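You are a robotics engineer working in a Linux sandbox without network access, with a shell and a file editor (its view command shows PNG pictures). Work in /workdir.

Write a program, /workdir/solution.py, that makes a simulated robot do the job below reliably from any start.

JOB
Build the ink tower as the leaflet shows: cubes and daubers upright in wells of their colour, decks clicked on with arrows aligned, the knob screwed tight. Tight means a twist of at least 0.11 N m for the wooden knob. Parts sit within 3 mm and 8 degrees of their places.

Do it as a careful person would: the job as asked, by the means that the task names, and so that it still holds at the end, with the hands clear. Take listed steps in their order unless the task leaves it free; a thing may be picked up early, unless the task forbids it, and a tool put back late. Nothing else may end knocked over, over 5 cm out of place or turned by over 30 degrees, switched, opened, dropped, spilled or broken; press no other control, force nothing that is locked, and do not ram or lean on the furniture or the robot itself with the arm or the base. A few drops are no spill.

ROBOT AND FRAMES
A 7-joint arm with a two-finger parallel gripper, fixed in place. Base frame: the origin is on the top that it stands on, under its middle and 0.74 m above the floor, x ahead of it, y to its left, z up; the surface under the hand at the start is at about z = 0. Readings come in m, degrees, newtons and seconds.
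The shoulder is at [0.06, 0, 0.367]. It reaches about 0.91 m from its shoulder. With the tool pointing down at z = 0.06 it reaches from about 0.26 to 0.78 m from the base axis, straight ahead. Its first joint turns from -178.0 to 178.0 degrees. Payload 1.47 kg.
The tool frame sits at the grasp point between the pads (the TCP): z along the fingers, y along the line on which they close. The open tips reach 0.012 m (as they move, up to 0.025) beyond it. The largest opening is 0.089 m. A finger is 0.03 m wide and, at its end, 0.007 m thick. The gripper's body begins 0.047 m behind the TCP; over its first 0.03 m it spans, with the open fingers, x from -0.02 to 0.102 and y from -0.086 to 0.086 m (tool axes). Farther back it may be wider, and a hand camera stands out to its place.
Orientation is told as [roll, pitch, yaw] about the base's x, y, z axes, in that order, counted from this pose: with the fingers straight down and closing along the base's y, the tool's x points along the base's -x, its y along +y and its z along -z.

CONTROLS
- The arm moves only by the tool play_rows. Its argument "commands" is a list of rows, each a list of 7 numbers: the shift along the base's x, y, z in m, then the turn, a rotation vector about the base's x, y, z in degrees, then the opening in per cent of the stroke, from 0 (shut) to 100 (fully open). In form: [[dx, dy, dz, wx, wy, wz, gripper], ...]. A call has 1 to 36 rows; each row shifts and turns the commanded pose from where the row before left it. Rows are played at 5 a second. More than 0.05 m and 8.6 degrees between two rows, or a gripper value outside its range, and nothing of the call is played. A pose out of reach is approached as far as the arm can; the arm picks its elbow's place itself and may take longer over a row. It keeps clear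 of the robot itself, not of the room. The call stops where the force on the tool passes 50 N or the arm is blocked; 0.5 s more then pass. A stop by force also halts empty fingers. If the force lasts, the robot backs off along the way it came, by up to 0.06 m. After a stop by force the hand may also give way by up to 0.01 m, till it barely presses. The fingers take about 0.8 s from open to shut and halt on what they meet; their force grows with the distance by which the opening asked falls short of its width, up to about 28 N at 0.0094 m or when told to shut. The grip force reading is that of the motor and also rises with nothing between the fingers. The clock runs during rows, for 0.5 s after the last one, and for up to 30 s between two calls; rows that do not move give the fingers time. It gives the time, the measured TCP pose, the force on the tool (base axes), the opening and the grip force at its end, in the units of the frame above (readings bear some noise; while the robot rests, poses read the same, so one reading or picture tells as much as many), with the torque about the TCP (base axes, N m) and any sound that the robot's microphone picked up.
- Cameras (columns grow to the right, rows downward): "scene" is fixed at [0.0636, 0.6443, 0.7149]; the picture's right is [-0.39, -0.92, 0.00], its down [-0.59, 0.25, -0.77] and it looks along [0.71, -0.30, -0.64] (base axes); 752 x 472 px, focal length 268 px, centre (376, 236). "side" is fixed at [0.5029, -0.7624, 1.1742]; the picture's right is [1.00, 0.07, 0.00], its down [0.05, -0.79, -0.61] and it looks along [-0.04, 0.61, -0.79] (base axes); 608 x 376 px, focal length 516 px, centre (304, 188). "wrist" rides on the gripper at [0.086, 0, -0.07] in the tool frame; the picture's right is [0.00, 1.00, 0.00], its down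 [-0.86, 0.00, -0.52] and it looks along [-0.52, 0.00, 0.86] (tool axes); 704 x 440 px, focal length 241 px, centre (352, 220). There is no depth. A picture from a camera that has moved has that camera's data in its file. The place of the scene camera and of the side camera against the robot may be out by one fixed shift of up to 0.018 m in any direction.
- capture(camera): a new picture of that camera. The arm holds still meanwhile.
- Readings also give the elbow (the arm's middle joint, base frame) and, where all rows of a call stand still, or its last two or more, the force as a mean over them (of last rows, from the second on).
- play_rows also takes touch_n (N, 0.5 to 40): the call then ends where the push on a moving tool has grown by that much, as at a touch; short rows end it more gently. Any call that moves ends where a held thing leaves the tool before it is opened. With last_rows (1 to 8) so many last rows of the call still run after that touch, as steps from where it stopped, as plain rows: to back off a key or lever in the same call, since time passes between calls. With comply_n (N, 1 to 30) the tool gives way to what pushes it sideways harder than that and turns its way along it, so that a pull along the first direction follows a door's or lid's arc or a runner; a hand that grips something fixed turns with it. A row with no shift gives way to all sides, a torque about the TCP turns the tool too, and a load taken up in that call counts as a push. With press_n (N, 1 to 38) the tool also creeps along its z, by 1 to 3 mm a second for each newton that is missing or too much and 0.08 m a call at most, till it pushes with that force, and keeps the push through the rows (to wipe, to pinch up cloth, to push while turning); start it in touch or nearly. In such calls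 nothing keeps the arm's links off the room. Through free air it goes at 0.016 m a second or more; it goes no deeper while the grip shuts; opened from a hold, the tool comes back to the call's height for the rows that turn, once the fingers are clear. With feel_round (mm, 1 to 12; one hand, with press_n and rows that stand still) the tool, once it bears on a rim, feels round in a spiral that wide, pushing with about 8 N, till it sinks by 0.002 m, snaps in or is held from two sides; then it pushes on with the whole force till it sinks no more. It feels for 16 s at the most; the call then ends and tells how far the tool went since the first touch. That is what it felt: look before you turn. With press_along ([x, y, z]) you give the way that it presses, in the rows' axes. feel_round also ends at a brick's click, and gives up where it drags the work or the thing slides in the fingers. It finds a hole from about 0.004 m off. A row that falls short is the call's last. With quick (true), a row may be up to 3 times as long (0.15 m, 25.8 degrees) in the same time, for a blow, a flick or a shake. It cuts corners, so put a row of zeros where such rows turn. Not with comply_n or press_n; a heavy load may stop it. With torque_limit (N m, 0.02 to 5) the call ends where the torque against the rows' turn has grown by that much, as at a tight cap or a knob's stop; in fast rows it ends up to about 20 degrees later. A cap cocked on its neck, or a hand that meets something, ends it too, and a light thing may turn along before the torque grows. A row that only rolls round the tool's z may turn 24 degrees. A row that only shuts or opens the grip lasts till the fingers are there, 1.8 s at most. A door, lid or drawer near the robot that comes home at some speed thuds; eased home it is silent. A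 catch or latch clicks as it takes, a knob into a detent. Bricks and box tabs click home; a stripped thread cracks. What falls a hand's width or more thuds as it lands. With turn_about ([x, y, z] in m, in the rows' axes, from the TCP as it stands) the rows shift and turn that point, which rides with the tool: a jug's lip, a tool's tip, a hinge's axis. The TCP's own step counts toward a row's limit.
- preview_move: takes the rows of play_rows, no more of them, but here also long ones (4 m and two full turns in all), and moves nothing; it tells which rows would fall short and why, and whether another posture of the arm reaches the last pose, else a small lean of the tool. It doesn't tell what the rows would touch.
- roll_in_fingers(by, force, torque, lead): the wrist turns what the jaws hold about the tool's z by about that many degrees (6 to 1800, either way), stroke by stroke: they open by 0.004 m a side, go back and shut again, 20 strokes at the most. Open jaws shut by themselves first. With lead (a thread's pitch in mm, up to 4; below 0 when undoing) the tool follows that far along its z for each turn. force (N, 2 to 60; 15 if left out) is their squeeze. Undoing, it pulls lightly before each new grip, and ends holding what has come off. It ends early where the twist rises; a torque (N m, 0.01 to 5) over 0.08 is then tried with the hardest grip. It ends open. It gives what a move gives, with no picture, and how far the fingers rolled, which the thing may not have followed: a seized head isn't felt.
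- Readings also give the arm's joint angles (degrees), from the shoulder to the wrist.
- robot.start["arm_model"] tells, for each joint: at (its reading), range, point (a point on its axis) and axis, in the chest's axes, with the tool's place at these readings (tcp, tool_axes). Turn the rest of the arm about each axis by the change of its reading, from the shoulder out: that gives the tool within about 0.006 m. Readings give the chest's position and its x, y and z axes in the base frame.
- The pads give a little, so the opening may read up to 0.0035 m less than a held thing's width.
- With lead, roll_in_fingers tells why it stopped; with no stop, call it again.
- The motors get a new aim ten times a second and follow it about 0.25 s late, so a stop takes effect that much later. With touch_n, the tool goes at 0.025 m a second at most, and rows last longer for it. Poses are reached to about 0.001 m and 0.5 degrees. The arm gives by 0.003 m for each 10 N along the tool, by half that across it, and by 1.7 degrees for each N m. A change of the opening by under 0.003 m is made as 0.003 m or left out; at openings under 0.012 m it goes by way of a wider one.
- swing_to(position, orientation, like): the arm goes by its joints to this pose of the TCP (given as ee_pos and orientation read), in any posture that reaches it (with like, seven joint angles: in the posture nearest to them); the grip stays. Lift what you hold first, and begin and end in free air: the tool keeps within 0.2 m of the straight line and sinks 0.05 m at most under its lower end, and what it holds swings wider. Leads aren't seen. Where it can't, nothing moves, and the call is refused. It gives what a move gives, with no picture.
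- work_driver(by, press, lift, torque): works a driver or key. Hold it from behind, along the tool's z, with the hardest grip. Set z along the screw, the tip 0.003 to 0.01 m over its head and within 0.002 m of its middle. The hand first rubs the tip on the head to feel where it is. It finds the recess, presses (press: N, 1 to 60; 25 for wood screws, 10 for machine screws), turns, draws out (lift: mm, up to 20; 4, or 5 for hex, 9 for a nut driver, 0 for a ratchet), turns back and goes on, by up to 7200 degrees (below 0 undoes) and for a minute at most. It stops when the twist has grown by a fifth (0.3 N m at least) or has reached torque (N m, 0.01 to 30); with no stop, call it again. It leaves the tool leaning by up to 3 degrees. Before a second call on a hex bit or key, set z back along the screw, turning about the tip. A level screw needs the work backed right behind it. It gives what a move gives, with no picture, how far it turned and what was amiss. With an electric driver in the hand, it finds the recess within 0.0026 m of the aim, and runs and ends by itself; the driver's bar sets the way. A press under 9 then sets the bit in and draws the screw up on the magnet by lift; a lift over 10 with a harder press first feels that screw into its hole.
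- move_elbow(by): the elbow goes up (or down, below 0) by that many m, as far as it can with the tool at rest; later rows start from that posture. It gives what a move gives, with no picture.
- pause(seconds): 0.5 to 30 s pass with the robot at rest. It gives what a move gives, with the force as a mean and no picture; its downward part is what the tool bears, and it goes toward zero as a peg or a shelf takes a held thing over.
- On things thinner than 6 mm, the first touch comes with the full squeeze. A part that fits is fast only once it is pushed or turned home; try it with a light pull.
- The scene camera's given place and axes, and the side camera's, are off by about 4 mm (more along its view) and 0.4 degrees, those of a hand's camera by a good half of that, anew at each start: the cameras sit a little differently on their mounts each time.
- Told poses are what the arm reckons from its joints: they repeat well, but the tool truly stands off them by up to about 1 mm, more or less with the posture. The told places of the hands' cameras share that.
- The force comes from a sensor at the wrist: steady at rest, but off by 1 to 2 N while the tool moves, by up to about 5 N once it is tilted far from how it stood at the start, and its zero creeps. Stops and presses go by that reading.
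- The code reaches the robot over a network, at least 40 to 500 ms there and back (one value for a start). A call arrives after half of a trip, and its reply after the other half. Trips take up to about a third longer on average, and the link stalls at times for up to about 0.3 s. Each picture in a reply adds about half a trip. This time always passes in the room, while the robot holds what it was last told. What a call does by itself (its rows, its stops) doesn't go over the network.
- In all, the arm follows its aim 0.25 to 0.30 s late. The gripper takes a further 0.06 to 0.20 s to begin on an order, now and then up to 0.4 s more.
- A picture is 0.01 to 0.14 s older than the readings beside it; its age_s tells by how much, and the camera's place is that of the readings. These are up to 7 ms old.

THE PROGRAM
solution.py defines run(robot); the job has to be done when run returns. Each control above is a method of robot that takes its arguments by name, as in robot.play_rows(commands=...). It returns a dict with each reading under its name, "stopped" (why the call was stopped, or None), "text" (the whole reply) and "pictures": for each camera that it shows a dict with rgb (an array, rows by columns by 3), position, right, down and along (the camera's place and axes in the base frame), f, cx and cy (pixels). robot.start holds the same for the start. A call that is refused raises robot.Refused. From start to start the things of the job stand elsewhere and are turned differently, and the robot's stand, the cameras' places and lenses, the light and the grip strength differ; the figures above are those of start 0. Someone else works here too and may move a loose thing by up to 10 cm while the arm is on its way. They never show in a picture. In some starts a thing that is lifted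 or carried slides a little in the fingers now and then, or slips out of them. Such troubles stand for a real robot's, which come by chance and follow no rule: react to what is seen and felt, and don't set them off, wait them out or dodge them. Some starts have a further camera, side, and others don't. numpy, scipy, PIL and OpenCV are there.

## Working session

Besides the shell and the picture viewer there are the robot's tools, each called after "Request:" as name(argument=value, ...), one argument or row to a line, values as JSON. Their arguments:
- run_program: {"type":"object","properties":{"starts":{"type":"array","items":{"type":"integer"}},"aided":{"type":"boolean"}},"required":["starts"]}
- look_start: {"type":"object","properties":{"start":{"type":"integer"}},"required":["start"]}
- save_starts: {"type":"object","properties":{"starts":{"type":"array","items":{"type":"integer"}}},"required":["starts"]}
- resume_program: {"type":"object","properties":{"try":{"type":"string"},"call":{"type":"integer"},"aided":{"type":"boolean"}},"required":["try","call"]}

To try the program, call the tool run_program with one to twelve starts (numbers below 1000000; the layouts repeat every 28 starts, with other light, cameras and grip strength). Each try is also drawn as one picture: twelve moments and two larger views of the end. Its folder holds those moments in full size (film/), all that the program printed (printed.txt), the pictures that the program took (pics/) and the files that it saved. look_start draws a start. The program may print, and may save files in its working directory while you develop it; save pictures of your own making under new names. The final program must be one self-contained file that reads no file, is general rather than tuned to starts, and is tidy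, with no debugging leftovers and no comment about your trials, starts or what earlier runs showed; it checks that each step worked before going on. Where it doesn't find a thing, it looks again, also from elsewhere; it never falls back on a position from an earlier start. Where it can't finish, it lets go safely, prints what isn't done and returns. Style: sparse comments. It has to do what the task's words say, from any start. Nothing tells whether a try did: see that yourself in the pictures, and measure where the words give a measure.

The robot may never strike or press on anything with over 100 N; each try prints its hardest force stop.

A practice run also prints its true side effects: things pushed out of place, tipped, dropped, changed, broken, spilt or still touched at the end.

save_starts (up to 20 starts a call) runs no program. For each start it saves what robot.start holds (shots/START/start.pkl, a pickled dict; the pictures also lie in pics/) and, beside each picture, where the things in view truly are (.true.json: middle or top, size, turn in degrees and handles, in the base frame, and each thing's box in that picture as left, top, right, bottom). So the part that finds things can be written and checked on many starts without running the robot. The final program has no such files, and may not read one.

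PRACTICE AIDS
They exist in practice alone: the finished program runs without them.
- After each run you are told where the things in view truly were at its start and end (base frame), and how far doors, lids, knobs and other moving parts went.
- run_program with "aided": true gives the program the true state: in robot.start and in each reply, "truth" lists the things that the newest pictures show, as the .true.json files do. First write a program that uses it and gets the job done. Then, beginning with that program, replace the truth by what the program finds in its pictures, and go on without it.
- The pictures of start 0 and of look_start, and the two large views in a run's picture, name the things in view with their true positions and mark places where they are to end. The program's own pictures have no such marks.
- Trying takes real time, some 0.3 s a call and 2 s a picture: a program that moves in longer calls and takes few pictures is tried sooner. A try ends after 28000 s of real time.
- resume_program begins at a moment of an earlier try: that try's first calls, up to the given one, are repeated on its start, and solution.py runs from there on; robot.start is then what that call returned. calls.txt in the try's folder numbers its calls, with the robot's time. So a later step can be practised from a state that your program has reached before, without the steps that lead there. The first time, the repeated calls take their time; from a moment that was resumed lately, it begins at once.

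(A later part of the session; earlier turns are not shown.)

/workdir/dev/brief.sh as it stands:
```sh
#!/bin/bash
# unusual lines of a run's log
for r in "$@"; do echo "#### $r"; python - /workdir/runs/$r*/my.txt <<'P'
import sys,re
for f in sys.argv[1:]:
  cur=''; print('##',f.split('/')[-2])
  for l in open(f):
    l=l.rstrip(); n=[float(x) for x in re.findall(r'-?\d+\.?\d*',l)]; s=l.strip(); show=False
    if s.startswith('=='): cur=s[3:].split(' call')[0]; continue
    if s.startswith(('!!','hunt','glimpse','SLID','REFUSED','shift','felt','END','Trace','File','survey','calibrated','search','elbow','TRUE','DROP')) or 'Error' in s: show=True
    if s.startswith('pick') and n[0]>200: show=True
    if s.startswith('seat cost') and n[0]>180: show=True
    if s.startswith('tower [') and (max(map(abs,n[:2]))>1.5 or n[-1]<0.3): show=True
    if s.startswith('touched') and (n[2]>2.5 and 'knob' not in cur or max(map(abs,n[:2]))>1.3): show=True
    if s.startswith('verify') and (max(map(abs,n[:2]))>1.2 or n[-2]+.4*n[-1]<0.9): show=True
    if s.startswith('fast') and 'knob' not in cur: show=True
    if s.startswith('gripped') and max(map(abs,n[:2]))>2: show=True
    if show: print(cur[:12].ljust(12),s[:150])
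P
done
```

View /workdir/runs/022_start105/film.png

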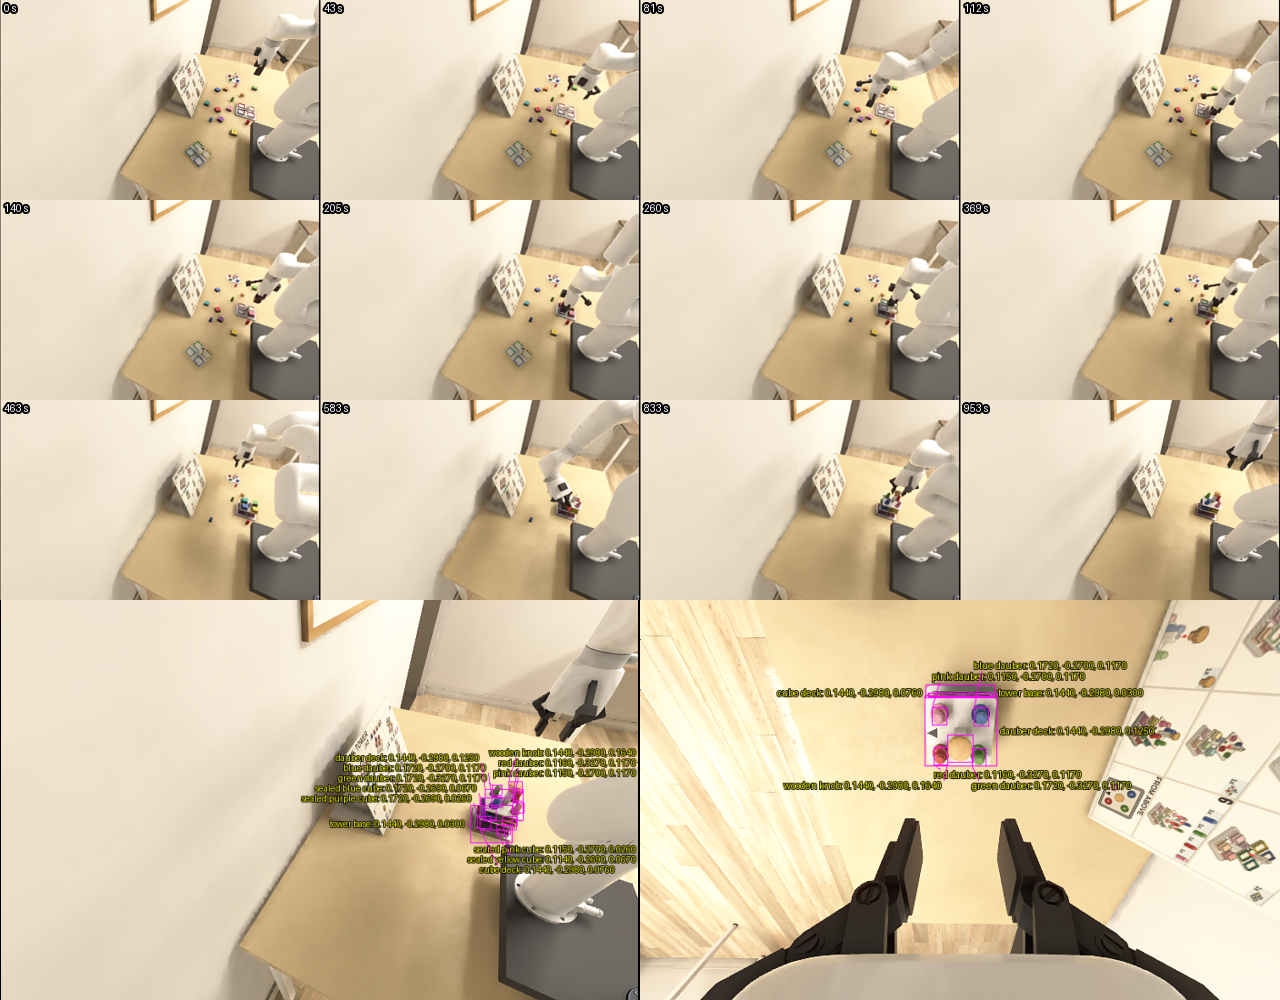

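Request:
run_program(
  starts=[101,108,109,110,111,112,113,114,115,119,120,121],
)

```text
start 101: the program ran to its end; ended at 973 s after 440 calls; force stops 0; side effects: none; picture: runs/023_start101/film.png
truly, at the start (base frame, m): tower base middle [0.22, -0.288, 0.03], turned -95.0 degrees; sealed pink cube middle [0.463, 0.022, 0.011], turned 124.0 degrees; sealed orange cube middle [0.029, -0.369, 0.011], turned 0.0 degrees; sealed red cube middle [0.221, -0.133, 0.011], turned 140.0 degrees; sealed purple cube middle [0.294, -0.152, 0.011], turned 17.0 degrees; sealed yellow cube middle [0.373, 0.03, 0.011], turned -130.0 degrees; sealed green cube middle [0.324, -0.496, 0.011], turned -161.0 degrees; sealed teal cube middle [0.306, 0.19, 0.011], turned 73.0 degrees; sealed blue cube middle [0.088, -0.37, 0.011], turned -172.0 degrees; pink dauber middle [0.257, -0.597, 0.02], turned -163.0 degrees; red dauber middle [0.218, -0.007, 0.02], turned -124.0 degrees; green dauber middle [0.437, -0.644, 0.02], turned 178.0 degrees; blue dauber middle [0.381, -0.216, 0.02], turned -142.0 degrees; cube deck middle [0.397, -0.094, 0.025], turned 70.0 degrees; dauber deck middle [0.411, -0.341, 0.033], turned 54.0 degrees; wooden knob middle [0.259, -0.423, 0.015], turned 136.0 degrees
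truly, at the end (base frame, m): tower base middle [0.22, -0.288, 0.03], turned -95.0 degrees; sealed pink cube middle [0.194, -0.257, 0.026], turned -95.0 degrees; sealed orange cube middle [0.189, -0.315, 0.026], turned -5.0 degrees; sealed red cube middle [0.246, -0.32, 0.026], turned -5.0 degrees; sealed purple cube middle [0.252, -0.262, 0.026], turned -5.0 degrees; sealed yellow cube middle [0.194, -0.257, 0.067], turned -5.0 degrees; sealed green cube middle [0.189, -0.315, 0.067], turned 175.0 degrees; sealed teal cube middle [0.247, -0.32, 0.067], turned 85.0 degrees; sealed blue cube middle [0.251, -0.262, 0.067], turned 85.0 degrees; pink dauber middle [0.194, -0.258, 0.117], turned -19.0 degrees; red dauber middle [0.189, -0.315, 0.117], turned -129.0 degrees; green dauber middle [0.246, -0.32, 0.117], turned 26.0 degrees; blue dauber middle [0.251, -0.263, 0.117], turned -148.0 degrees; cube deck middle [0.22, -0.288, 0.076], turned -95.0 degrees; dauber deck middle [0.22, -0.288, 0.125], turned -95.0 degrees; wooden knob middle [0.22, -0.288, 0.164], turned -168.0 degrees
Trouble: the teal cube slipped out of the fingers
Trouble: the knob is not tight yet
The tower is built and its knob is tight.

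start 108: the program ran to its end; ended at 896 s after 401 calls; force stops 0; side effects: none; picture: runs/023_start108/film.png
truly, at the start (base frame, m): tower base middle [0.32, -0.272, 0.03], turned -71.0 degrees; sealed pink cube middle [0.218, 0.077, 0.011], turned 91.0 degrees; sealed orange cube middle [0.41, -0.517, 0.011], turned 3.0 degrees; sealed red cube middle [0.138, 0.267, 0.011], turned -101.0 degrees; sealed purple cube middle [0.136, -0.154, 0.011], turned -64.0 degrees; sealed yellow cube middle [0.436, 0.068, 0.011], turned 12.0 degrees; sealed green cube middle [0.347, -0.591, 0.011], turned 140.0 degrees; sealed teal cube middle [0.513, 0.145, 0.011], turned 41.0 degrees; sealed blue cube middle [0.433, -0.234, 0.011], turned 88.0 degrees; pink dauber middle [0.425, -0.363, 0.02], turned -177.0 degrees; red dauber middle [0.441, -0.155, 0.02], turned -42.0 degrees; green dauber middle [0.457, -0.311, 0.02], turned 165.0 degrees; blue dauber middle [0.269, 0.128, 0.02], turned 111.0 degrees; cube deck middle [0.386, -0.05, 0.025], turned 50.0 degrees; dauber deck middle [0.105, -0.341, 0.033], turned 155.0 degrees; wooden knob middle [0.157, -0.461, 0.015], turned 119.0 degrees
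truly, at the end (base frame, m): tower base middle [0.32, -0.272, 0.03], turned -71.0 degrees; sealed pink cube middle [0.283, -0.254, 0.026], turned 109.0 degrees; sealed orange cube middle [0.302, -0.308, 0.026], turned 19.0 degrees; sealed purple cube middle [0.337, -0.235, 0.026], turned -161.0 degrees; sealed yellow cube middle [0.283, -0.254, 0.067], turned 109.0 degrees; sealed green cube middle [0.302, -0.309, 0.067], turned -161.0 degrees; sealed teal cube middle [0.357, -0.29, 0.067], turned 109.0 degrees; sealed blue cube middle [0.338, -0.234, 0.067], turned -71.0 degrees; pink dauber middle [0.283, -0.254, 0.117], turned -127.0 degrees; red dauber middle [0.302, -0.308, 0.117], turned 37.0 degrees; green dauber middle [0.356, -0.289, 0.117], turned -86.0 degrees; blue dauber middle [0.337, -0.234, 0.117], turned 100.0 degrees; cube deck middle [0.32, -0.272, 0.076], turned -71.0 degrees; dauber deck middle [0.32, -0.272, 0.125], turned -71.0 degrees; wooden knob middle [0.32, -0.272, 0.164], turned -132.0 degrees; leaflet middle [0.599, -0.15, 0.133], turned -90.0 degrees
The tower is built and its knob is tight.

start 109: the program ran to its end; ended at 911 s after 430 calls; force stops 0; side effects: none; picture: runs/023_start109/film.png
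truly, at the start (base frame, m): tower base middle [0.443, -0.062, 0.03], turned -61.0 degrees; sealed pink cube middle [0.329, -0.123, 0.011], turned -32.0 degrees; sealed orange cube middle [0.448, -0.232, 0.011], turned 111.0 degrees; sealed red cube middle [0.274, 0.3, 0.011], turned -63.0 degrees; sealed purple cube middle [0.183, 0.232, 0.011], turned 5.0 degrees; sealed yellow cube middle [0.238, 0.044, 0.011], turned -136.0 degrees; sealed green cube middle [0.635, -0.282, 0.011], turned 16.0 degrees; sealed teal cube middle [0.242, 0.186, 0.011], turned -51.0 degrees; sealed blue cube middle [0.685, -0.193, 0.011], turned 180.0 degrees; pink dauber middle [0.56, -0.157, 0.02], turned 115.0 degrees; red dauber middle [0.289, 0.009, 0.02], turned 61.0 degrees; green dauber middle [0.625, -0.202, 0.02], turned -146.0 degrees; blue dauber middle [0.484, 0.128, 0.02], turned -130.0 degrees; cube deck middle [0.342, 0.121, 0.025], turned 103.0 degrees; dauber deck middle [0.838, -0.314, 0.033], turned 176.0 degrees; wooden knob middle [0.501, 0.07, 0.015], turned 66.0 degrees
truly, at the end (base frame, m): tower base middle [0.444, -0.062, 0.03], turned -61.0 degrees; sealed pink cube middle [0.405, -0.051, 0.026], turned -61.0 degrees; sealed orange cube middle [0.433, -0.101, 0.026], turned -61.0 degrees; sealed red cube middle [0.483, -0.073, 0.026], turned 29.0 degrees; sealed purple cube middle [0.456, -0.022, 0.026], turned -151.0 degrees; sealed yellow cube middle [0.405, -0.05, 0.067], turned -61.0 degrees; sealed green cube middle [0.433, -0.101, 0.067], turned 29.0 degrees; sealed teal cube middle [0.483, -0.073, 0.067], turned 29.0 degrees; sealed blue cube middle [0.456, -0.023, 0.067], turned -151.0 degrees; pink dauber middle [0.405, -0.051, 0.117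], turned 143.0 degrees; red dauber middle [0.433, -0.101, 0.117], turned 90.0 degrees; green dauber middle [0.483, -0.073, 0.117], turned -57.0 degrees; blue dauber middle [0.456, -0.023, 0.117], turned 19.0 degrees; cube deck middle [0.444, -0.062, 0.076], turned -61.0 degrees; dauber deck middle [0.444, -0.062, 0.125], turned -61.0 degrees; wooden knob middle [0.444, -0.062, 0.164], turned 35.0 degrees
Trouble: the fingers did not get a proper hold of the orange cube
The tower is built and its knob is tight.

start 110: the program ran to its end; ended at 881 s after 426 calls; force stops 0; side effects: none; picture: runs/023_start110/film.png
truly, at the start (base frame, m): tower base middle [0.03, -0.328, 0.03], turned 74.0 degrees; sealed pink cube middle [0.191, -0.355, 0.011], turned 162.0 degrees; sealed orange cube middle [0.237, -0.689, 0.011], turned -52.0 degrees; sealed red cube middle [0.257, -0.071, 0.011], turned -43.0 degrees; sealed purple cube middle [0.369, 0.143, 0.011], turned 154.0 degrees; sealed yellow cube middle [0.348, -0.233, 0.011], turned -142.0 degrees; sealed green cube middle [0.053, -0.611, 0.011], turned -6.0 degrees; sealed teal cube middle [0.179, 0.047, 0.011], turned 142.0 degrees; sealed blue cube middle [0.494, -0.648, 0.011], turned 133.0 degrees; pink dauber middle [0.376, -0.303, 0.02], turned -171.0 degrees; red dauber middle [0.314, -0.306, 0.02], turned -18.0 degrees; green dauber middle [0.341, -0.643, 0.02], turned -25.0 degrees; blue dauber middle [0.429, -0.111, 0.02], turned -153.0 degrees; cube deck middle [0.219, -0.179, 0.025], turned -71.0 degrees; dauber deck middle [0.27, -0.528, 0.033], turned -27.0 degrees; wooden knob middle [0.318, -0.368, 0.015], turned 162.0 degrees
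truly, at the end (base frame, m): tower base middle [0.03, -0.328, 0.03], turned 74.0 degrees; sealed pink cube middle [0.05, -0.363, 0.026], turned 164.0 degrees; sealed orange cube middle [0.065, -0.308, 0.026], turned -106.0 degrees; sealed red cube middle [0.01, -0.292, 0.026], turned -16.0 degrees; sealed purple cube middle [-0.006, -0.348, 0.026], turned 75.0 degrees; sealed yellow cube middle [0.05, -0.364, 0.067], turned -15.0 degrees; sealed green cube middle [0.065, -0.308, 0.067], turned -15.0 degrees; sealed teal cube middle [0.01, -0.292, 0.067], turned 75.0 degrees; sealed blue cube middle [-0.005, -0.348, 0.067], turned 164.0 degrees; pink dauber middle [0.05, -0.363, 0.117], turned -66.0 degrees; red dauber middle [0.066, -0.307, 0.117], turned -44.0 degrees; green dauber middle [0.01, -0.293, 0.117], turned 20.0 degrees; blue dauber middle [-0.006, -0.348, 0.117], turned 160.0 degrees; cube deck middle [0.03, -0.328, 0.076], turned 74.0 degrees; dauber deck middle [0.03, -0.328, 0.125], turned 74.0 degrees; wooden knob middle [0.03, -0.328, 0.164], turned 116.0 degrees
Trouble: the cube deck slipped out of the fingers
The tower is built and its knob is tight.

start 111: the program ran to its end; ended at 994 s after 455 calls; force stops 0; side effects: none; picture: runs/023_start111/film.png
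truly, at the start (base frame, m): tower base middle [0.114, -0.304, 0.03], turned 28.0 degrees; sealed pink cube middle [0.275, -0.084, 0.011], turned 53.0 degrees; sealed orange cube middle [0.189, -0.575, 0.011], turned 17.0 degrees; sealed red cube middle [0.42, 0.019, 0.011], turned -137.0 degrees; sealed purple cube middle [0.21, -0.069, 0.011], turned 135.0 degrees; sealed yellow cube middle [0.311, -0.015, 0.011], turned 96.0 degrees; sealed green cube middle [0.246, -0.648, 0.011], turned 9.0 degrees; sealed teal cube middle [0.274, -0.345, 0.011], turned 142.0 degrees; sealed blue cube middle [0.276, -0.702, 0.011], turned 15.0 degrees; pink dauber middle [0.165, -0.757, 0.02], turned -162.0 degrees; red dauber middle [0.124, -0.187, 0.02], turned 121.0 degrees; green dauber middle [0.113, -0.65, 0.02], turned -72.0 degrees; blue dauber middle [0.372, -0.15, 0.02], turned 135.0 degrees; cube deck middle [0.235, 0.145, 0.025], turned 7.0 degrees; dauber deck middle [0.36, -0.444, 0.033], turned 97.0 degrees; wooden knob middle [0.348, -0.638, 0.015], turned -26.0 degrees
truly, at the end (base frame, m): tower base middle [0.114, -0.304, 0.03], turned 28.0 degrees; sealed pink cube middle [0.101, -0.343, 0.026], turned -153.0 degrees; sealed orange cube middle [0.153, -0.316, 0.026], turned -63.0 degrees; sealed red cube middle [0.127, -0.266, 0.026], turned -63.0 degrees; sealed purple cube middle [0.075, -0.293, 0.026], turned 118.0 degrees; sealed yellow cube middle [0.102, -0.344, 0.067], turned 118.0 degrees; sealed green cube middle [0.153, -0.317, 0.067], turned -62.0 degrees; sealed teal cube middle [0.127, -0.266, 0.067], turned -152.0 degrees; sealed blue cube middle [0.075, -0.293, 0.067], turned 27.0 degrees; pink dauber middle [0.102, -0.343, 0.117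], turned -6.0 degrees; red dauber middle [0.153, -0.316, 0.117], turned 58.0 degrees; green dauber middle [0.126, -0.266, 0.117], turned 15.0 degrees; blue dauber middle [0.076, -0.293, 0.117], turned 162.0 degrees; cube deck middle [0.114, -0.304, 0.076], turned 28.0 degrees; dauber deck middle [0.114, -0.304, 0.125], turned 28.0 degrees; wooden knob middle [0.114, -0.304, 0.164], turned -29.0 degrees
The tower is built and its knob is tight.

start 112: the program ran to its end; ended at 917 s after 415 calls; force stops 0; side effects: none; picture: runs/023_start112/film.png
truly, at the start (base frame, m): tower base middle [0.36, -0.048, 0.03], turned -72.0 degrees; sealed pink cube middle [0.088, 0.313, 0.011], turned 74.0 degrees; sealed orange cube middle [0.612, -0.158, 0.011], turned -114.0 degrees; sealed red cube middle [0.372, 0.385, 0.011], turned 56.0 degrees; sealed purple cube middle [0.445, 0.164, 0.011], turned 68.0 degrees; sealed yellow cube middle [0.207, 0.031, 0.011], turned -1.0 degrees; sealed green cube middle [0.503, -0.151, 0.011], turned 56.0 degrees; sealed teal cube middle [0.195, 0.163, 0.011], turned -96.0 degrees; sealed blue cube middle [0.417, 0.092, 0.011], turned 105.0 degrees; pink dauber middle [0.526, -0.218, 0.02], turned -71.0 degrees; red dauber middle [0.239, 0.318, 0.02], turned 12.0 degrees; green dauber middle [0.714, -0.107, 0.02], turned -36.0 degrees; blue dauber middle [0.265, 0.358, 0.02], turned -9.0 degrees; cube deck middle [0.333, 0.214, 0.025], turned -139.0 degrees; dauber deck middle [0.509, 0.042, 0.033], turned 50.0 degrees; wooden knob middle [0.794, 0.005, 0.015], turned 100.0 degrees
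truly, at the end (base frame, m): tower base middle [0.36, -0.048, 0.03], turned -72.0 degrees; sealed pink cube middle [0.324, -0.03, 0.026], turned 18.0 degrees; sealed orange cube middle [0.341, -0.085, 0.026], turned -71.0 degrees; sealed red cube middle [0.397, -0.067, 0.026], turned 109.0 degrees; sealed purple cube middle [0.379, -0.012, 0.026], turned 18.0 degrees; sealed yellow cube middle [0.324, -0.03, 0.067], turned -72.0 degrees; sealed green cube middle [0.341, -0.085, 0.067], turned 109.0 degrees; sealed teal cube middle [0.397, -0.067, 0.067], turned 108.0 degrees; sealed blue cube middle [0.379, -0.012, 0.067], turned 19.0 degrees; pink dauber middle [0.324, -0.03, 0.117], turned 68.0 degrees; red dauber middle [0.342, -0.085, 0.117], turned 30.0 degrees; green dauber middle [0.397, -0.067, 0.117], turned 41.0 degrees; blue dauber middle [0.379, -0.012, 0.117], turned 39.0 degrees; cube deck middle [0.36, -0.048, 0.076], turned -72.0 degrees; dauber deck middle [0.36, -0.048, 0.125], turned -72.0 degrees; wooden knob middle [0.36, -0.048, 0.164], turned -152.0 degrees
The tower is built and its knob is tight.

start 113: the program ran to its end; ended at 908 s after 394 calls; force stops 0; side effects: none; picture: runs/023_start113/film.png
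truly, at the start (base frame, m): tower base middle [0.207, -0.361, 0.03], turned -112.0 degrees; sealed pink cube middle [0.208, -0.128, 0.011], turned -122.0 degrees; sealed orange cube middle [0.511, -0.619, 0.011], turned 5.0 degrees; sealed red cube middle [0.302, -0.055, 0.011], turned 91.0 degrees; sealed purple cube middle [0.485, -0.068, 0.011], turned 176.0 degrees; sealed yellow cube middle [0.312, 0.005, 0.011], turned -173.0 degrees; sealed green cube middle [0.424, -0.542, 0.011], turned 18.0 degrees; sealed teal cube middle [0.387, -0.02, 0.011], turned 105.0 degrees; sealed blue cube middle [0.389, -0.406, 0.011], turned 1.0 degrees; pink dauber middle [0.312, -0.497, 0.02], turned 145.0 degrees; red dauber middle [0.445, -0.011, 0.02], turned -38.0 degrees; green dauber middle [0.061, -0.354, 0.02], turned 117.0 degrees; blue dauber middle [0.216, 0.095, 0.02], turned 53.0 degrees; cube deck middle [0.404, -0.214, 0.025], turned 85.0 degrees; dauber deck middle [0.203, -0.59, 0.033], turned -127.0 degrees; wooden knob middle [0.171, -0.727, 0.015], turned -129.0 degrees
truly, at the end (base frame, m): tower base middle [0.206, -0.361, 0.03], turned -113.0 degrees; sealed pink cube middle [0.191, -0.323, 0.026], turned -113.0 degrees; sealed orange cube middle [0.169, -0.377, 0.026], turned -23.0 degrees; sealed red cube middle [0.222, -0.398, 0.026], turned -113.0 degrees; sealed purple cube middle [0.244, -0.345, 0.026], turned 67.0 degrees; sealed yellow cube middle [0.191, -0.323, 0.067], turned 157.0 degrees; sealed green cube middle [0.169, -0.377, 0.067], turned 67.0 degrees; sealed teal cube middle [0.222, -0.398, 0.067], turned -113.0 degrees; sealed blue cube middle [0.244, -0.345, 0.067], turned -23.0 degrees; pink dauber middle [0.191, -0.323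, 0.117], turned -117.0 degrees; red dauber middle [0.169, -0.377, 0.117], turned -1.0 degrees; green dauber middle [0.222, -0.398, 0.117], turned -86.0 degrees; blue dauber middle [0.244, -0.346, 0.117], turned -120.0 degrees; cube deck middle [0.206, -0.361, 0.076], turned -113.0 degrees; dauber deck middle [0.206, -0.361, 0.125], turned -113.0 degrees; wooden knob middle [0.206, -0.361, 0.164], turned -32.0 degrees
The tower is built and its knob is tight.

start 114: the program ran to its end; ended at 1005 s after 431 calls; force stops 0; side effects: none; picture: runs/023_start114/film.png
truly, at the start (base frame, m): tower base middle [0.206, -0.299, 0.03], turned -94.0 degrees; sealed pink cube middle [0.177, 0.031, 0.011], turned -162.0 degrees; sealed orange cube middle [0.322, -0.345, 0.011], turned -38.0 degrees; sealed red cube middle [0.415, -0.107, 0.011], turned -95.0 degrees; sealed purple cube middle [0.28, -0.433, 0.011], turned 157.0 degrees; sealed yellow cube middle [0.461, 0.014, 0.011], turned -2.0 degrees; sealed green cube middle [0.106, -0.607, 0.011], turned -102.0 degrees; sealed teal cube middle [0.573, 0.063, 0.011], turned 160.0 degrees; sealed blue cube middle [0.119, -0.444, 0.011], turned -112.0 degrees; pink dauber middle [0.268, -0.548, 0.02], turned -150.0 degrees; red dauber middle [0.309, 0.079, 0.02], turned -16.0 degrees; green dauber middle [0.22, -0.539, 0.02], turned 155.0 degrees; blue dauber middle [0.405, -0.202, 0.02], turned -129.0 degrees; cube deck middle [0.317, -0.098, 0.025], turned -79.0 degrees; dauber deck middle [0.381, -0.446, 0.033], turned -88.0 degrees; wooden knob middle [0.078, -0.335, 0.015], turned 178.0 degrees
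truly, at the end (base frame, m): tower base middle [0.206, -0.3, 0.03], turned -94.0 degrees; sealed pink cube middle [0.18, -0.269, 0.026], turned -95.0 degrees; sealed orange cube middle [0.176, -0.326, 0.026], turned -94.0 degrees; sealed red cube middle [0.233, -0.331, 0.026], turned -4.0 degrees; sealed purple cube middle [0.237, -0.273, 0.026], turned 176.0 degrees; sealed yellow cube middle [0.18, -0.269, 0.067], turned 86.0 degrees; sealed green cube middle [0.176, -0.327, 0.067], turned -94.0 degrees; sealed teal cube middle [0.233, -0.331, 0.067], turned -94.0 degrees; sealed blue cube middle [0.238, -0.273, 0.067], turned 86.0 degrees; pink dauber middle [0.18, -0.269, 0.117], turned -37.0 degrees; red dauber middle [0.176, -0.326, 0.117], turned -20.0 degrees; green dauber middle [0.232, -0.331, 0.117], turned -89.0 degrees; blue dauber middle [0.237, -0.274, 0.117], turned -103.0 degrees; cube deck middle [0.206, -0.3, 0.076], turned -94.0 degrees; dauber deck middle [0.206, -0.3, 0.125], turned -94.0 degrees; wooden knob middle [0.206, -0.3, 0.164], turned -100.0 degrees
Trouble: the teal cube slipped out of the fingers
The tower is built and its knob is tight.

start 115: the program ran to its end; ended at 840 s after 363 calls; force stops 0; side effects: none; picture: runs/023_start115/film.png
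truly, at the start (base frame, m): tower base middle [0.327, -0.081, 0.03], turned -98.0 degrees; sealed pink cube middle [0.27, 0.305, 0.011], turned -121.0 degrees; sealed orange cube middle [0.485, -0.121, 0.011], turned 54.0 degrees; sealed red cube middle [0.175, 0.356, 0.011], turned 13.0 degrees; sealed purple cube middle [0.23, 0.113, 0.011], turned -78.0 degrees; sealed yellow cube middle [0.26, 0.167, 0.011], turned -37.0 degrees; sealed green cube middle [0.744, -0.153, 0.011], turned -105.0 degrees; sealed teal cube middle [0.377, 0.233, 0.011], turned 123.0 degrees; sealed blue cube middle [0.69, -0.027, 0.011], turned 118.0 degrees; pink dauber middle [0.456, -0.309, 0.02], turned 30.0 degrees; red dauber middle [0.227, 0.214, 0.02], turned -153.0 degrees; green dauber middle [0.645, -0.156, 0.02], turned 34.0 degrees; blue dauber middle [0.417, 0.268, 0.02], turned -18.0 degrees; cube deck middle [0.432, 0.06, 0.025], turned -79.0 degrees; dauber deck middle [0.576, -0.064, 0.033], turned -38.0 degrees; wooden knob middle [0.663, -0.25, 0.015], turned -17.0 degrees
truly, at the end (base frame, m): tower base middle [0.327, -0.08, 0.03], turned -98.0 degrees; sealed pink cube middle [0.302, -0.047, 0.026], turned 82.0 degrees; sealed orange cube middle [0.294, -0.105, 0.026], turned 82.0 degrees; sealed red cube middle [0.352, -0.113, 0.026], turned -98.0 degrees; sealed purple cube middle [0.36, -0.055, 0.026], turned -98.0 degrees; sealed yellow cube middle [0.302, -0.048, 0.067], turned -9.0 degrees; sealed green cube middle [0.294, -0.105, 0.067], turned -99.0 degrees; sealed teal cube middle [0.352, -0.114, 0.067], turned 81.0 degrees; sealed blue cube middle [0.36, -0.056, 0.067], turned 171.0 degrees; pink dauber middle [0.302, -0.048, 0.117], turned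 81.0 degrees; red dauber middle [0.294, -0.105, 0.117], turned -133.0 degrees; green dauber middle [0.351, -0.113, 0.117], turned 115.0 degrees; blue dauber middle [0.359, -0.056, 0.117], turned 33.0 degrees; cube deck middle [0.327, -0.08, 0.076], turned -98.0 degrees; dauber deck middle [0.327, -0.08, 0.125], turned -98.0 degrees; wooden knob middle [0.327, -0.08, 0.164], turned 95.0 degrees
The tower is built and its knob is tight.

start 119: the program ran to its end; ended at 844 s after 391 calls; force stops 0; side effects: none; picture: runs/023_start119/film.png
truly, at the start (base frame, m): tower base middle [0.314, -0.208, 0.03], turned 102.0 degrees; sealed pink cube middle [0.554, 0.14, 0.011], turned 122.0 degrees; sealed orange cube middle [0.278, -0.59, 0.011], turned 125.0 degrees; sealed red cube middle [0.39, 0.146, 0.011], turned 139.0 degrees; sealed purple cube middle [0.252, -0.071, 0.011], turned 153.0 degrees; sealed yellow cube middle [0.384, 0.084, 0.011], turned -8.0 degrees; sealed green cube middle [0.383, -0.364, 0.011], turned -57.0 degrees; sealed teal cube middle [0.179, -0.029, 0.011], turned -125.0 degrees; sealed blue cube middle [0.278, -0.418, 0.011], turned 169.0 degrees; pink dauber middle [0.151, -0.28, 0.02], turned -148.0 degrees; red dauber middle [0.281, 0.064, 0.02], turned -115.0 degrees; green dauber middle [0.324, -0.476, 0.02], turned -121.0 degrees; blue dauber middle [0.445, -0.088, 0.02], turned 23.0 degrees; cube deck middle [0.356, -0.026, 0.025], turned 168.0 degrees; dauber deck middle [0.131, -0.48, 0.033], turned -164.0 degrees; wooden knob middle [0.46, -0.166, 0.015], turned 45.0 degrees
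truly, at the end (base frame, m): tower base middle [0.314, -0.208, 0.03], turned 102.0 degrees; sealed pink cube middle [0.348, -0.231, 0.026], turned -78.0 degrees; sealed orange cube middle [0.336, -0.173, 0.026], turned 102.0 degrees; sealed red cube middle [0.28, -0.185, 0.026], turned -78.0 degrees; sealed purple cube middle [0.292, -0.242, 0.026], turned -168.0 degrees; sealed yellow cube middle [0.348, -0.23, 0.067], turned 102.0 degrees; sealed green cube middle [0.336, -0.174, 0.067], turned -78.0 degrees; sealed teal cube middle [0.28, -0.185, 0.067], turned 12.0 degrees; sealed blue cube middle [0.292, -0.242, 0.067], turned -168.0 degrees; pink dauber middle [0.348, -0.23, 0.117], turned 134.0 degrees; red dauber middle [0.336, -0.174, 0.117], turned 107.0 degrees; green dauber middle [0.28, -0.186, 0.117], turned -20.0 degrees; blue dauber middle [0.292, -0.242, 0.117], turned 124.0 degrees; cube deck middle [0.314, -0.208, 0.076], turned 102.0 degrees; dauber deck middle [0.314, -0.208, 0.125], turned 102.0 degrees; wooden knob middle [0.314, -0.208, 0.164], turned 27.0 degrees
The tower is built and its knob is tight.

start 120: the program ran to its end; ended at 898 s after 403 calls; force stops 0; side effects: none; picture: runs/023_start120/film.png
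truly, at the start (base frame, m): tower base middle [0.32, -0.248, 0.03], turned 118.0 degrees; sealed pink cube middle [0.365, 0.256, 0.011], turned -101.0 degrees; sealed orange cube middle [0.47, -0.286, 0.011], turned 31.0 degrees; sealed red cube middle [0.306, 0.191, 0.011], turned 15.0 degrees; sealed purple cube middle [0.324, 0.128, 0.011], turned -125.0 degrees; sealed yellow cube middle [0.436, 0.014, 0.011], turned -9.0 degrees; sealed green cube middle [0.809, -0.282, 0.011], turned -174.0 degrees; sealed teal cube middle [0.422, 0.14, 0.011], turned 120.0 degrees; sealed blue cube middle [0.763, -0.207, 0.011], turned 143.0 degrees; pink dauber middle [0.598, -0.346, 0.02], turned 102.0 degrees; red dauber middle [0.314, 0.327, 0.02], turned -146.0 degrees; green dauber middle [0.67, -0.352, 0.02], turned -156.0 degrees; blue dauber middle [0.255, 0.004, 0.02], turned 3.0 degrees; cube deck middle [0.512, -0.064, 0.025], turned -101.0 degrees; dauber deck middle [0.606, -0.178, 0.033], turned 42.0 degrees; wooden knob middle [0.634, -0.392, 0.015], turned -159.0 degrees
truly, at the end (base frame, m): tower base middle [0.321, -0.249, 0.03], turned 118.0 degrees; sealed pink cube middle [0.36, -0.261, 0.026], turned -152.0 degrees; sealed orange cube middle [0.332, -0.21, 0.026], turned 28.0 degrees; sealed red cube middle [0.282, -0.237, 0.026], turned 118.0 degrees; sealed purple cube middle [0.309, -0.288, 0.026], turned 118.0 degrees; sealed yellow cube middle [0.36, -0.26, 0.067], turned -151.0 degrees; sealed green cube middle [0.333, -0.21, 0.067], turned 28.0 degrees; sealed teal cube middle [0.282, -0.237, 0.067], turned -152.0 degrees; sealed blue cube middle [0.309, -0.288, 0.067], turned 28.0 degrees; pink dauber middle [0.36, -0.26, 0.117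], turned 159.0 degrees; red dauber middle [0.333, -0.21, 0.117], turned -179.0 degrees; green dauber middle [0.281, -0.236, 0.117], turned -69.0 degrees; blue dauber middle [0.309, -0.288, 0.117], turned 62.0 degrees; cube deck middle [0.321, -0.249, 0.076], turned 118.0 degrees; dauber deck middle [0.321, -0.249, 0.125], turned 118.0 degrees; wooden knob middle [0.321, -0.249, 0.164], turned -56.0 degrees
The tower is built and its knob is tight.

start 121: the program ran to its end; ended at 956 s after 478 calls; force stops 0; side effects: none; picture: runs/023_start121/film.png
truly, at the start (base frame, m): tower base middle [0.165, -0.345, 0.03], turned 3.0 degrees; sealed pink cube middle [0.347, -0.252, 0.011], turned 109.0 degrees; sealed orange cube middle [0.358, -0.739, 0.011], turned 71.0 degrees; sealed red cube middle [0.448, 0.146, 0.011], turned 58.0 degrees; sealed purple cube middle [0.371, -0.355, 0.011], turned 140.0 degrees; sealed yellow cube middle [0.456, 0.032, 0.011], turned -149.0 degrees; sealed green cube middle [0.432, -0.671, 0.011], turned -118.0 degrees; sealed teal cube middle [0.332, -0.083, 0.011], turned -133.0 degrees; sealed blue cube middle [0.516, -0.603, 0.011], turned 121.0 degrees; pink dauber middle [0.112, -0.448, 0.02], turned -159.0 degrees; red dauber middle [0.318, -0.03, 0.02], turned 63.0 degrees; green dauber middle [0.199, -0.474, 0.02], turned -26.0 degrees; blue dauber middle [0.349, -0.168, 0.02], turned 110.0 degrees; cube deck middle [0.245, -0.201, 0.025], turned 75.0 degrees; dauber deck middle [0.367, -0.57, 0.033], turned 101.0 degrees; wooden knob middle [0.263, -0.57, 0.015], turned -99.0 degrees
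truly, at the end (base frame, m): tower base middle [0.165, -0.346, 0.03], turned 3.0 degrees; sealed pink cube middle [0.137, -0.377, 0.026], turned -177.0 degrees; sealed orange cube middle [0.196, -0.374, 0.026], turned -177.0 degrees; sealed red cube middle [0.192, -0.315, 0.026], turned -176.0 degrees; sealed purple cube middle [0.134, -0.319, 0.026], turned 93.0 degrees; sealed yellow cube middle [0.137, -0.377, 0.067], turned 93.0 degrees; sealed green cube middle [0.195, -0.374, 0.067], turned 3.0 degrees; sealed teal cube middle [0.192, -0.316, 0.067], turned 3.0 degrees; sealed blue cube middle [0.134, -0.319, 0.067], turned 93.0 degrees; pink dauber middle [0.138, -0.376, 0.117], turned 0.0 degrees; red dauber middle [0.195, -0.374, 0.117], turned 127.0 degrees; green dauber middle [0.192, -0.315, 0.117], turned -73.0 degrees; blue dauber middle [0.135, -0.318, 0.117], turned 151.0 degrees; cube deck middle [0.165, -0.346, 0.076], turned 3.0 degrees; dauber deck middle [0.165, -0.346, 0.125], turned 3.0 degrees; wooden knob middle [0.165, -0.346, 0.164], turned 129.0 degrees
The tower is built and its knob is tight.
```

```bash
cd /workdir; for d in runs/023_* runs/022_*; do echo -n "$(basename $d): "; grep -E "twist" $d/my.txt | awk '{printf "%s ", $2}'; echo; done; echo; sed -n '/== knob/,$p' runs/023_start101/my.txt | grep -vE "swing" | cut -c1-200 | tail -62
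```

```text
023_start101: 377.0 0.02 0.01 0.01 0.01 0.02 0.02 0.01 0.02 0.01 0.01 0.01 0.01 0.01 0.01 0.00 0.02 0.01 0.01 0.01 0.00 102.0 0.09 0.12 0.13 0.14 0.19 0.18 0.19 0.40 
023_start108: 87.0 0.15 0.14 0.19 0.18 0.18 0.49 
023_start109: 62.0 0.10 0.13 0.14 0.16 0.19 0.18 0.33 
023_start110: 86.0 0.11 0.15 0.18 0.19 0.19 0.30 
023_start111: 85.0 0.10 0.12 0.13 0.18 0.19 0.20 0.33 
023_start112: 81.0 0.10 0.13 0.16 0.18 0.18 0.19 0.33 
023_start113: 85.0 0.12 0.13 0.17 0.17 0.18 0.19 0.33 
023_start114: 62.0 0.10 0.09 0.13 0.17 0.16 0.19 0.17 0.31 
023_start115: 81.0 0.13 0.12 0.19 0.19 0.21 0.28 
023_start119: 86.0 0.15 0.14 0.18 0.18 0.27 
023_start120: 214.0 0.10 0.13 0.17 0.16 0.17 0.23 
023_start121: 211.0 0.14 0.14 0.15 0.19 0.19 0.28 
022_start100: 86.0 0.14 0.13 0.19 0.18 0.19 0.25 
022_start101: 
022_start102: 93.0 0.13 0.14 0.14 0.18 0.19 0.17 0.35 
022_start103: 83.0 0.10 0.13 0.16 0.19 0.16 0.21 0.40 
022_start104: 81.0 0.14 0.14 0.17 0.18 0.19 0.35 
022_start105: 80.0 0.13 0.12 0.17 0.19 0.18 0.22 
022_start106: 85.0 0.11 0.12 0.16 0.16 0.16 0.18 0.36 
022_start107: 93.0 0.13 0.13 0.16 0.19 0.18 0.19 0.34 

   twist 0.02
      play [ 220.1 -288.1  187.8] [ 0.21  0.42 -0.51] 0.03 [0.9, 0.0, -3.1]   
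   twist 0.01
      play [ 220.  -288.3  187.8] [ 0.11  0.22 -0.51] 0.03 [2.0, 2.3, -2.6]   
   twist 0.02
      play [ 220.1 -288.2  187.7] [ 0.21  0.32 -0.61] 0.03 [0.9, 0.7, -2.9]   
   twist 0.01
      play [ 220.1 -288.2  187.7] [ 0.21  0.32 -0.61] 0.03 [0.9, 0.0, -3.1]   
   twist 0.01
      play [ 220.2 -288.2  187.7] [ 0.31  0.32 -0.61] 0.03 [0.8, 0.2, -3.0]   
   twist 0.01
      play [ 220.2 -288.2  187.7] [ 0.31  0.32 -0.61] 0.03 [0.7, -0.2, -3.0]   
   twist 0.01
      play [ 220.2 -288.2  187.7] [ 0.31  0.32 -0.61] 0.03 [0.7, 0.3, -3.2]   
   twist 0.01
      play [ 220.2 -288.2  187.7] [ 0.31  0.32 -0.61] 0.03 [0.7, 0.2, -2.6]   
   twist 0.01
      play [ 220.3 -288.2  187.6] [ 0.41  0.32 -0.71] 0.03 [0.7, -0.1, -2.9]   
   twist 0.00
      play [ 220.3 -288.2  187.6] [ 0.41  0.32 -0.71] 0.03 [0.7, -0.1, -3.0]   
   twist 0.02
      play [ 220.3 -288.2  187.6] [ 0.41  0.32 -0.71] 0.03 [0.6, -0.2, -3.4]   
   twist 0.01
      play [ 220.3 -288.2  187.6] [ 0.41  0.32 -0.71] 0.03 [0.5, -0.1, -2.8]   
   twist 0.01
      play [ 220.3 -288.3  187.6] [ 0.41  0.22 -0.71] 0.03 [0.6, 0.0, -3.0]   
   twist 0.01
      play [ 220.3 -288.3  187.6] [ 0.41  0.22 -0.71] 0.03 [0.8, 0.1, -2.8]   
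   twist 0.00
      play [ 219.7 -288.5  188.3] [-0.19  0.02 -0.01] 0.044 [0.0, 0.7, 0.5]   
      play [ 219.7 -288.2  273.4] [-0.19  0.32  0.09] 0.0443 [0.1, 1.0, 0.3]   
!! TROUBLE the knob is not tight yet call 417
      play [ 219.7 -288.3  273.4] [-0.19  0.22  0.09] 0.0559 [0.0, 0.8, 0.0]   
   tower [-0.09  0.    0.29] z 0.93 yaw -0.01 share 0.98
      play [ 220.  -288.3  218.9] [0.2  0.22 0.3 ] 0.0443 [0.3, 0.9, 0.3]   
      play [ 219.9 -288.5  193.1] [0.1  0.02 0.5 ] 0.0443 [0.2, 1.1, 0.2] {'touch_n': 5}  
   rolled 480.0 None [ 0.1  -0.18  2.6 ] [-0.3, -0.1, 54.9] [-56.  -13.1  -5.3 156.   -1.6  36.9  65.2]
      play [ 219.8 -288.3  188.5] [-0.    0.22 -0.1 ] 0.0435 [-0.2, 1.3, 0.4]   
   rolled 102.0 the twist at the wrist rose to the torque asked for [ 0.5   0.02 -0.5 ] [0.6, 0.2, 96.1] [-48.  -12.7 -13.3 155.9  -5.9  36.7  27.7]
      play [ 220.1 -288.5  189. ] [0.3  0.02 0.4 ] 0.044 [-0.2, 1.3, 0.4]   
      play [ 220.  -288.5  189. ] [0.2  0.02 0.4 ] 0.0292 [-0.5, 1.0, 0.3]   
      play [ 220.  -288.5  189. ] [0.2  0.02 0.4 ] 0.0292 [-0.4, 0.8, 0.4]   
   twist 0.09
      play [ 220.  -288.5  189. ] [0.2  0.02 0.4 ] 0.0292 [-0.2, 0.9, 0.0]   
   twist 0.12
      play [ 220.  -288.5  189. ] [0.2  0.02 0.4 ] 0.0292 [-0.3, 1.2, 0.6]   
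   twist 0.13
      play [ 220.  -288.5  189. ] [0.2  0.02 0.4 ] 0.0292 [-0.3, 1.1, 0.2]   
   twist 0.14
      play [ 220.  -288.5  189. ] [0.2  0.02 0.4 ] 0.0292 [-0.1, 1.1, 0.3]   
   twist 0.19
      play [ 220.  -288.5  189. ] [0.2  0.02 0.4 ] 0.0292 [0.0, 0.8, 0.2]   
   twist 0.18
      play [ 220.  -288.5  189. ] [0.2  0.02 0.4 ] 0.0292 [-0.1, 0.8, 0.4]   
   twist 0.19
      play [ 220.  -288.4  189. ] [0.2  0.12 0.4 ] 0.0292 [-0.4, 1.2, 0.6]   
   twist 0.40
      play [ 220.  -288.4  189. ] [0.2  0.12 0.4 ] 0.044 [-0.3, 1.2, 0.1]   
      play [ 219.6 -288.5  273.9] [-0.2   0.02  0.3 ] 0.044 [0.0, 1.1, 0.2]   
   tower [-0.15  0.24 -0.34] z 0.59 yaw -0.04 share 0.96
   verify [-0.07  0.45 -0.  ] yaw 0.0 score 0.90 share 0.71
END real 1686 cpu 137 calls 440
```

```bash
cd /workdir; sed -n '/== red cube/,/== purple/p' runs/023_start108/my.txt | grep -vE "play|swing" | cut -c1-160; dev/brief.sh 023 | grep -vE "REFUSED|touched|survey|calibrated|END" | cut -c1-150; echo; grep -h pushed2 runs/023_*/my.txt | awk '{printf "%s;", $0}' | tr -s ' '
```

```text
== red cube call 71 time 151.9
   pick red cube cost 41 [-102.  -15.] [ 0.  0. 90.] aside
   seen [-0.08 -8.07  0.  ]
   set down [0.38 0.2  0.03] [-150.  -15.] lean 0
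      confirm blue dauber score -1.00 share 0.00 [0. 0.]
   rested [-0.45 -0.36 -0.09]
   pick red cube cost 4 [-150.   -0.] [ 0.  0. 90.] 
   seen [0.25 0.06 0.  ]
   gripped [-0.02  0.08  0.  ] share 0.88
   seat cost 90
   in hand [ 0.07  0.   -0.11] share 0.99 0.0319
   tower [0.03 0.09 0.13] z 0.09 yaw -0.04 share 0.96
   in hand [ 0.05  0.01 -0.1 ] share 0.93 0.0319
   tower [ 0.09 -0.03 -0.01] z 0.08 yaw -0.01 share 0.78
   aligned [0.26 0.15 8.92]
   touched [ 0.76 -0.05 -0.28] tool frame [-0.7 -0.3]
   tower [-0.18  0.07  0.26] z 0.34 yaw 0.02 share 0.90
   verify [ 0.43 -0.36  0.  ] yaw 0.3 score 0.94 share 0.70
== purple cube call 106 time 215.0
#### 023
## 023_start101
orange cube  SLID
red cube     SLID
teal cube    !! TROUBLE the teal cube slipped out of the fingers call 176
teal cube    search teal cube ['teal cube']
teal cube    glimpse teal cube [335.82 156.36  22.45] 0.0073 0.97
teal cube    hunt teal cube 4 flat 0.0751 0 free 0.0748 2 False [337.67 155.38  10.47] like 0.98
red dauber   SLID
knob         SLID
knob         !! TROUBLE the knob is not tight yet call 417
## 023_start108
## 023_start109
orange cube  !! TROUBLE the fingers did not get a proper hold of the orange cube call 45
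orange cube  search orange cube ['orange cube']
orange cube  glimpse orange cube [ 396.69 -193.72   19.2 ] -0.0018 0.46
orange cube  search orange cube ['orange cube']
orange cube  glimpse orange cube [ 397.89 -200.25   14.58] 0.0024 0.75
orange cube  hunt orange cube 4 flat 0.0404 0 free 0.0398 1 False [ 394.47 -200.     10.47] like 0.76
## 023_start110
cube deck    !! TROUBLE the cube deck slipped out of the fingers call 117
cube deck    search cube deck ['cube deck']
cube deck    glimpse cube deck [ 220.28 -206.37   31.07] 0.0512 0.87
cube deck    hunt cube deck 4 flat 0.3081 0 free 0.2887 1 False [ 218.23 -205.89   24.5 ] like 0.91
teal cube    hunt teal cube 4 flat 0.0834 0 free 0.0833 1 False [382.01  80.41  10.47] like 0.98
## 023_start111
             search pink dauber ['pink dauber']
             glimpse pink dauber [620.28 408.1   43.14] 0.0000 -0.18
             search pink dauber ['pink dauber']
             glimpse pink dauber [ 137.86 -269.18   45.12] 0.0001 0.83
             hunt pink dauber 4 flat -0.0064 90 free 0.0000 114 False [ 119.7  -293.24    8.74] like 0.59
             search pink dauber ['pink dauber']
             glimpse pink dauber [422.12  23.05  29.69] 0.0002 0.80
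             hunt pink dauber 4 flat -0.0048 90 free 0.0000 28 False [421.67  16.75   8.81] like 0.53
             search pink dauber ['pink dauber']
             glimpse pink dauber [ 165.51 -763.11   12.21] 0.0029 0.90
             hunt pink dauber 4 flat 0.0589 0 free 0.0586 1 False [ 165.53 -756.48   20.  ] like 0.93
red dauber   pick red dauber cost 218 [-0. 54.] [ 0.  0. 90.] aside
## 023_start112
yellow cube  hunt yellow cube 4 flat 0.0510 0 free 0.0513 2 False [341.1  180.84  10.47] like 0.89
## 023_start113
blue dauber  pick blue dauber cost 208 [-150.   -0.] [51.95 29.99 60.  ]
## 023_start114
pink cube    pick pink cube cost 206 [-192.  -15.] [ 53.17 -11.7   60.  ] aside
pink cube    hunt pink cube 4 flat 0.0532 0 free 0.0531 0 False [474.4  -37.47  10.47] like 0.88
cube deck    SLID
yellow cube  SLID
teal cube    !! TROUBLE the teal cube slipped out of the fingers call 203
teal cube    search teal cube ['teal cube']
teal cube    glimpse teal cube [567.91  24.89  10.46] 0.0073 0.98
teal cube    hunt teal cube 4 flat 0.0837 0 free 0.0840 1 False [567.32  24.37  10.47] like 0.97
pink dauber  SLID
## 023_start115
cube deck    SLID
cube deck    tower [ 7.5  -3.27 -0.08] z 0.11 yaw 1.33 share 0.61
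blue cube    SLID
blue cube    tower [-2.1   0.33 -0.62] z 0.04 yaw -0.03 share 0.91
dauber deck  SLID
red dauber   tower [1.79 0.4  0.24] z 0.61 yaw 0.03 share 0.76
knob         SLID
## 023_start119
teal cube    hunt teal cube 4 flat 0.0799 0 free 0.0797 4 False [376.1  136.46  10.47] like 0.98
## 023_start120
## 023_start121
pink cube    gripped [-2.05  0.09  0.  ] share 0.97
orange cube  hunt orange cube 4 flat 0.0544 0 free 0.0540 0 False [ 318.32 -439.33   10.47] like 0.79

 pushed2 [ 0.13 -0.28 -0.08]; pushed2 [ 0.11 -0.54 -0.16]; pushed2 [ 0.37 -0.52 5.32]; pushed2 [0.99 0.08 0.51];
```

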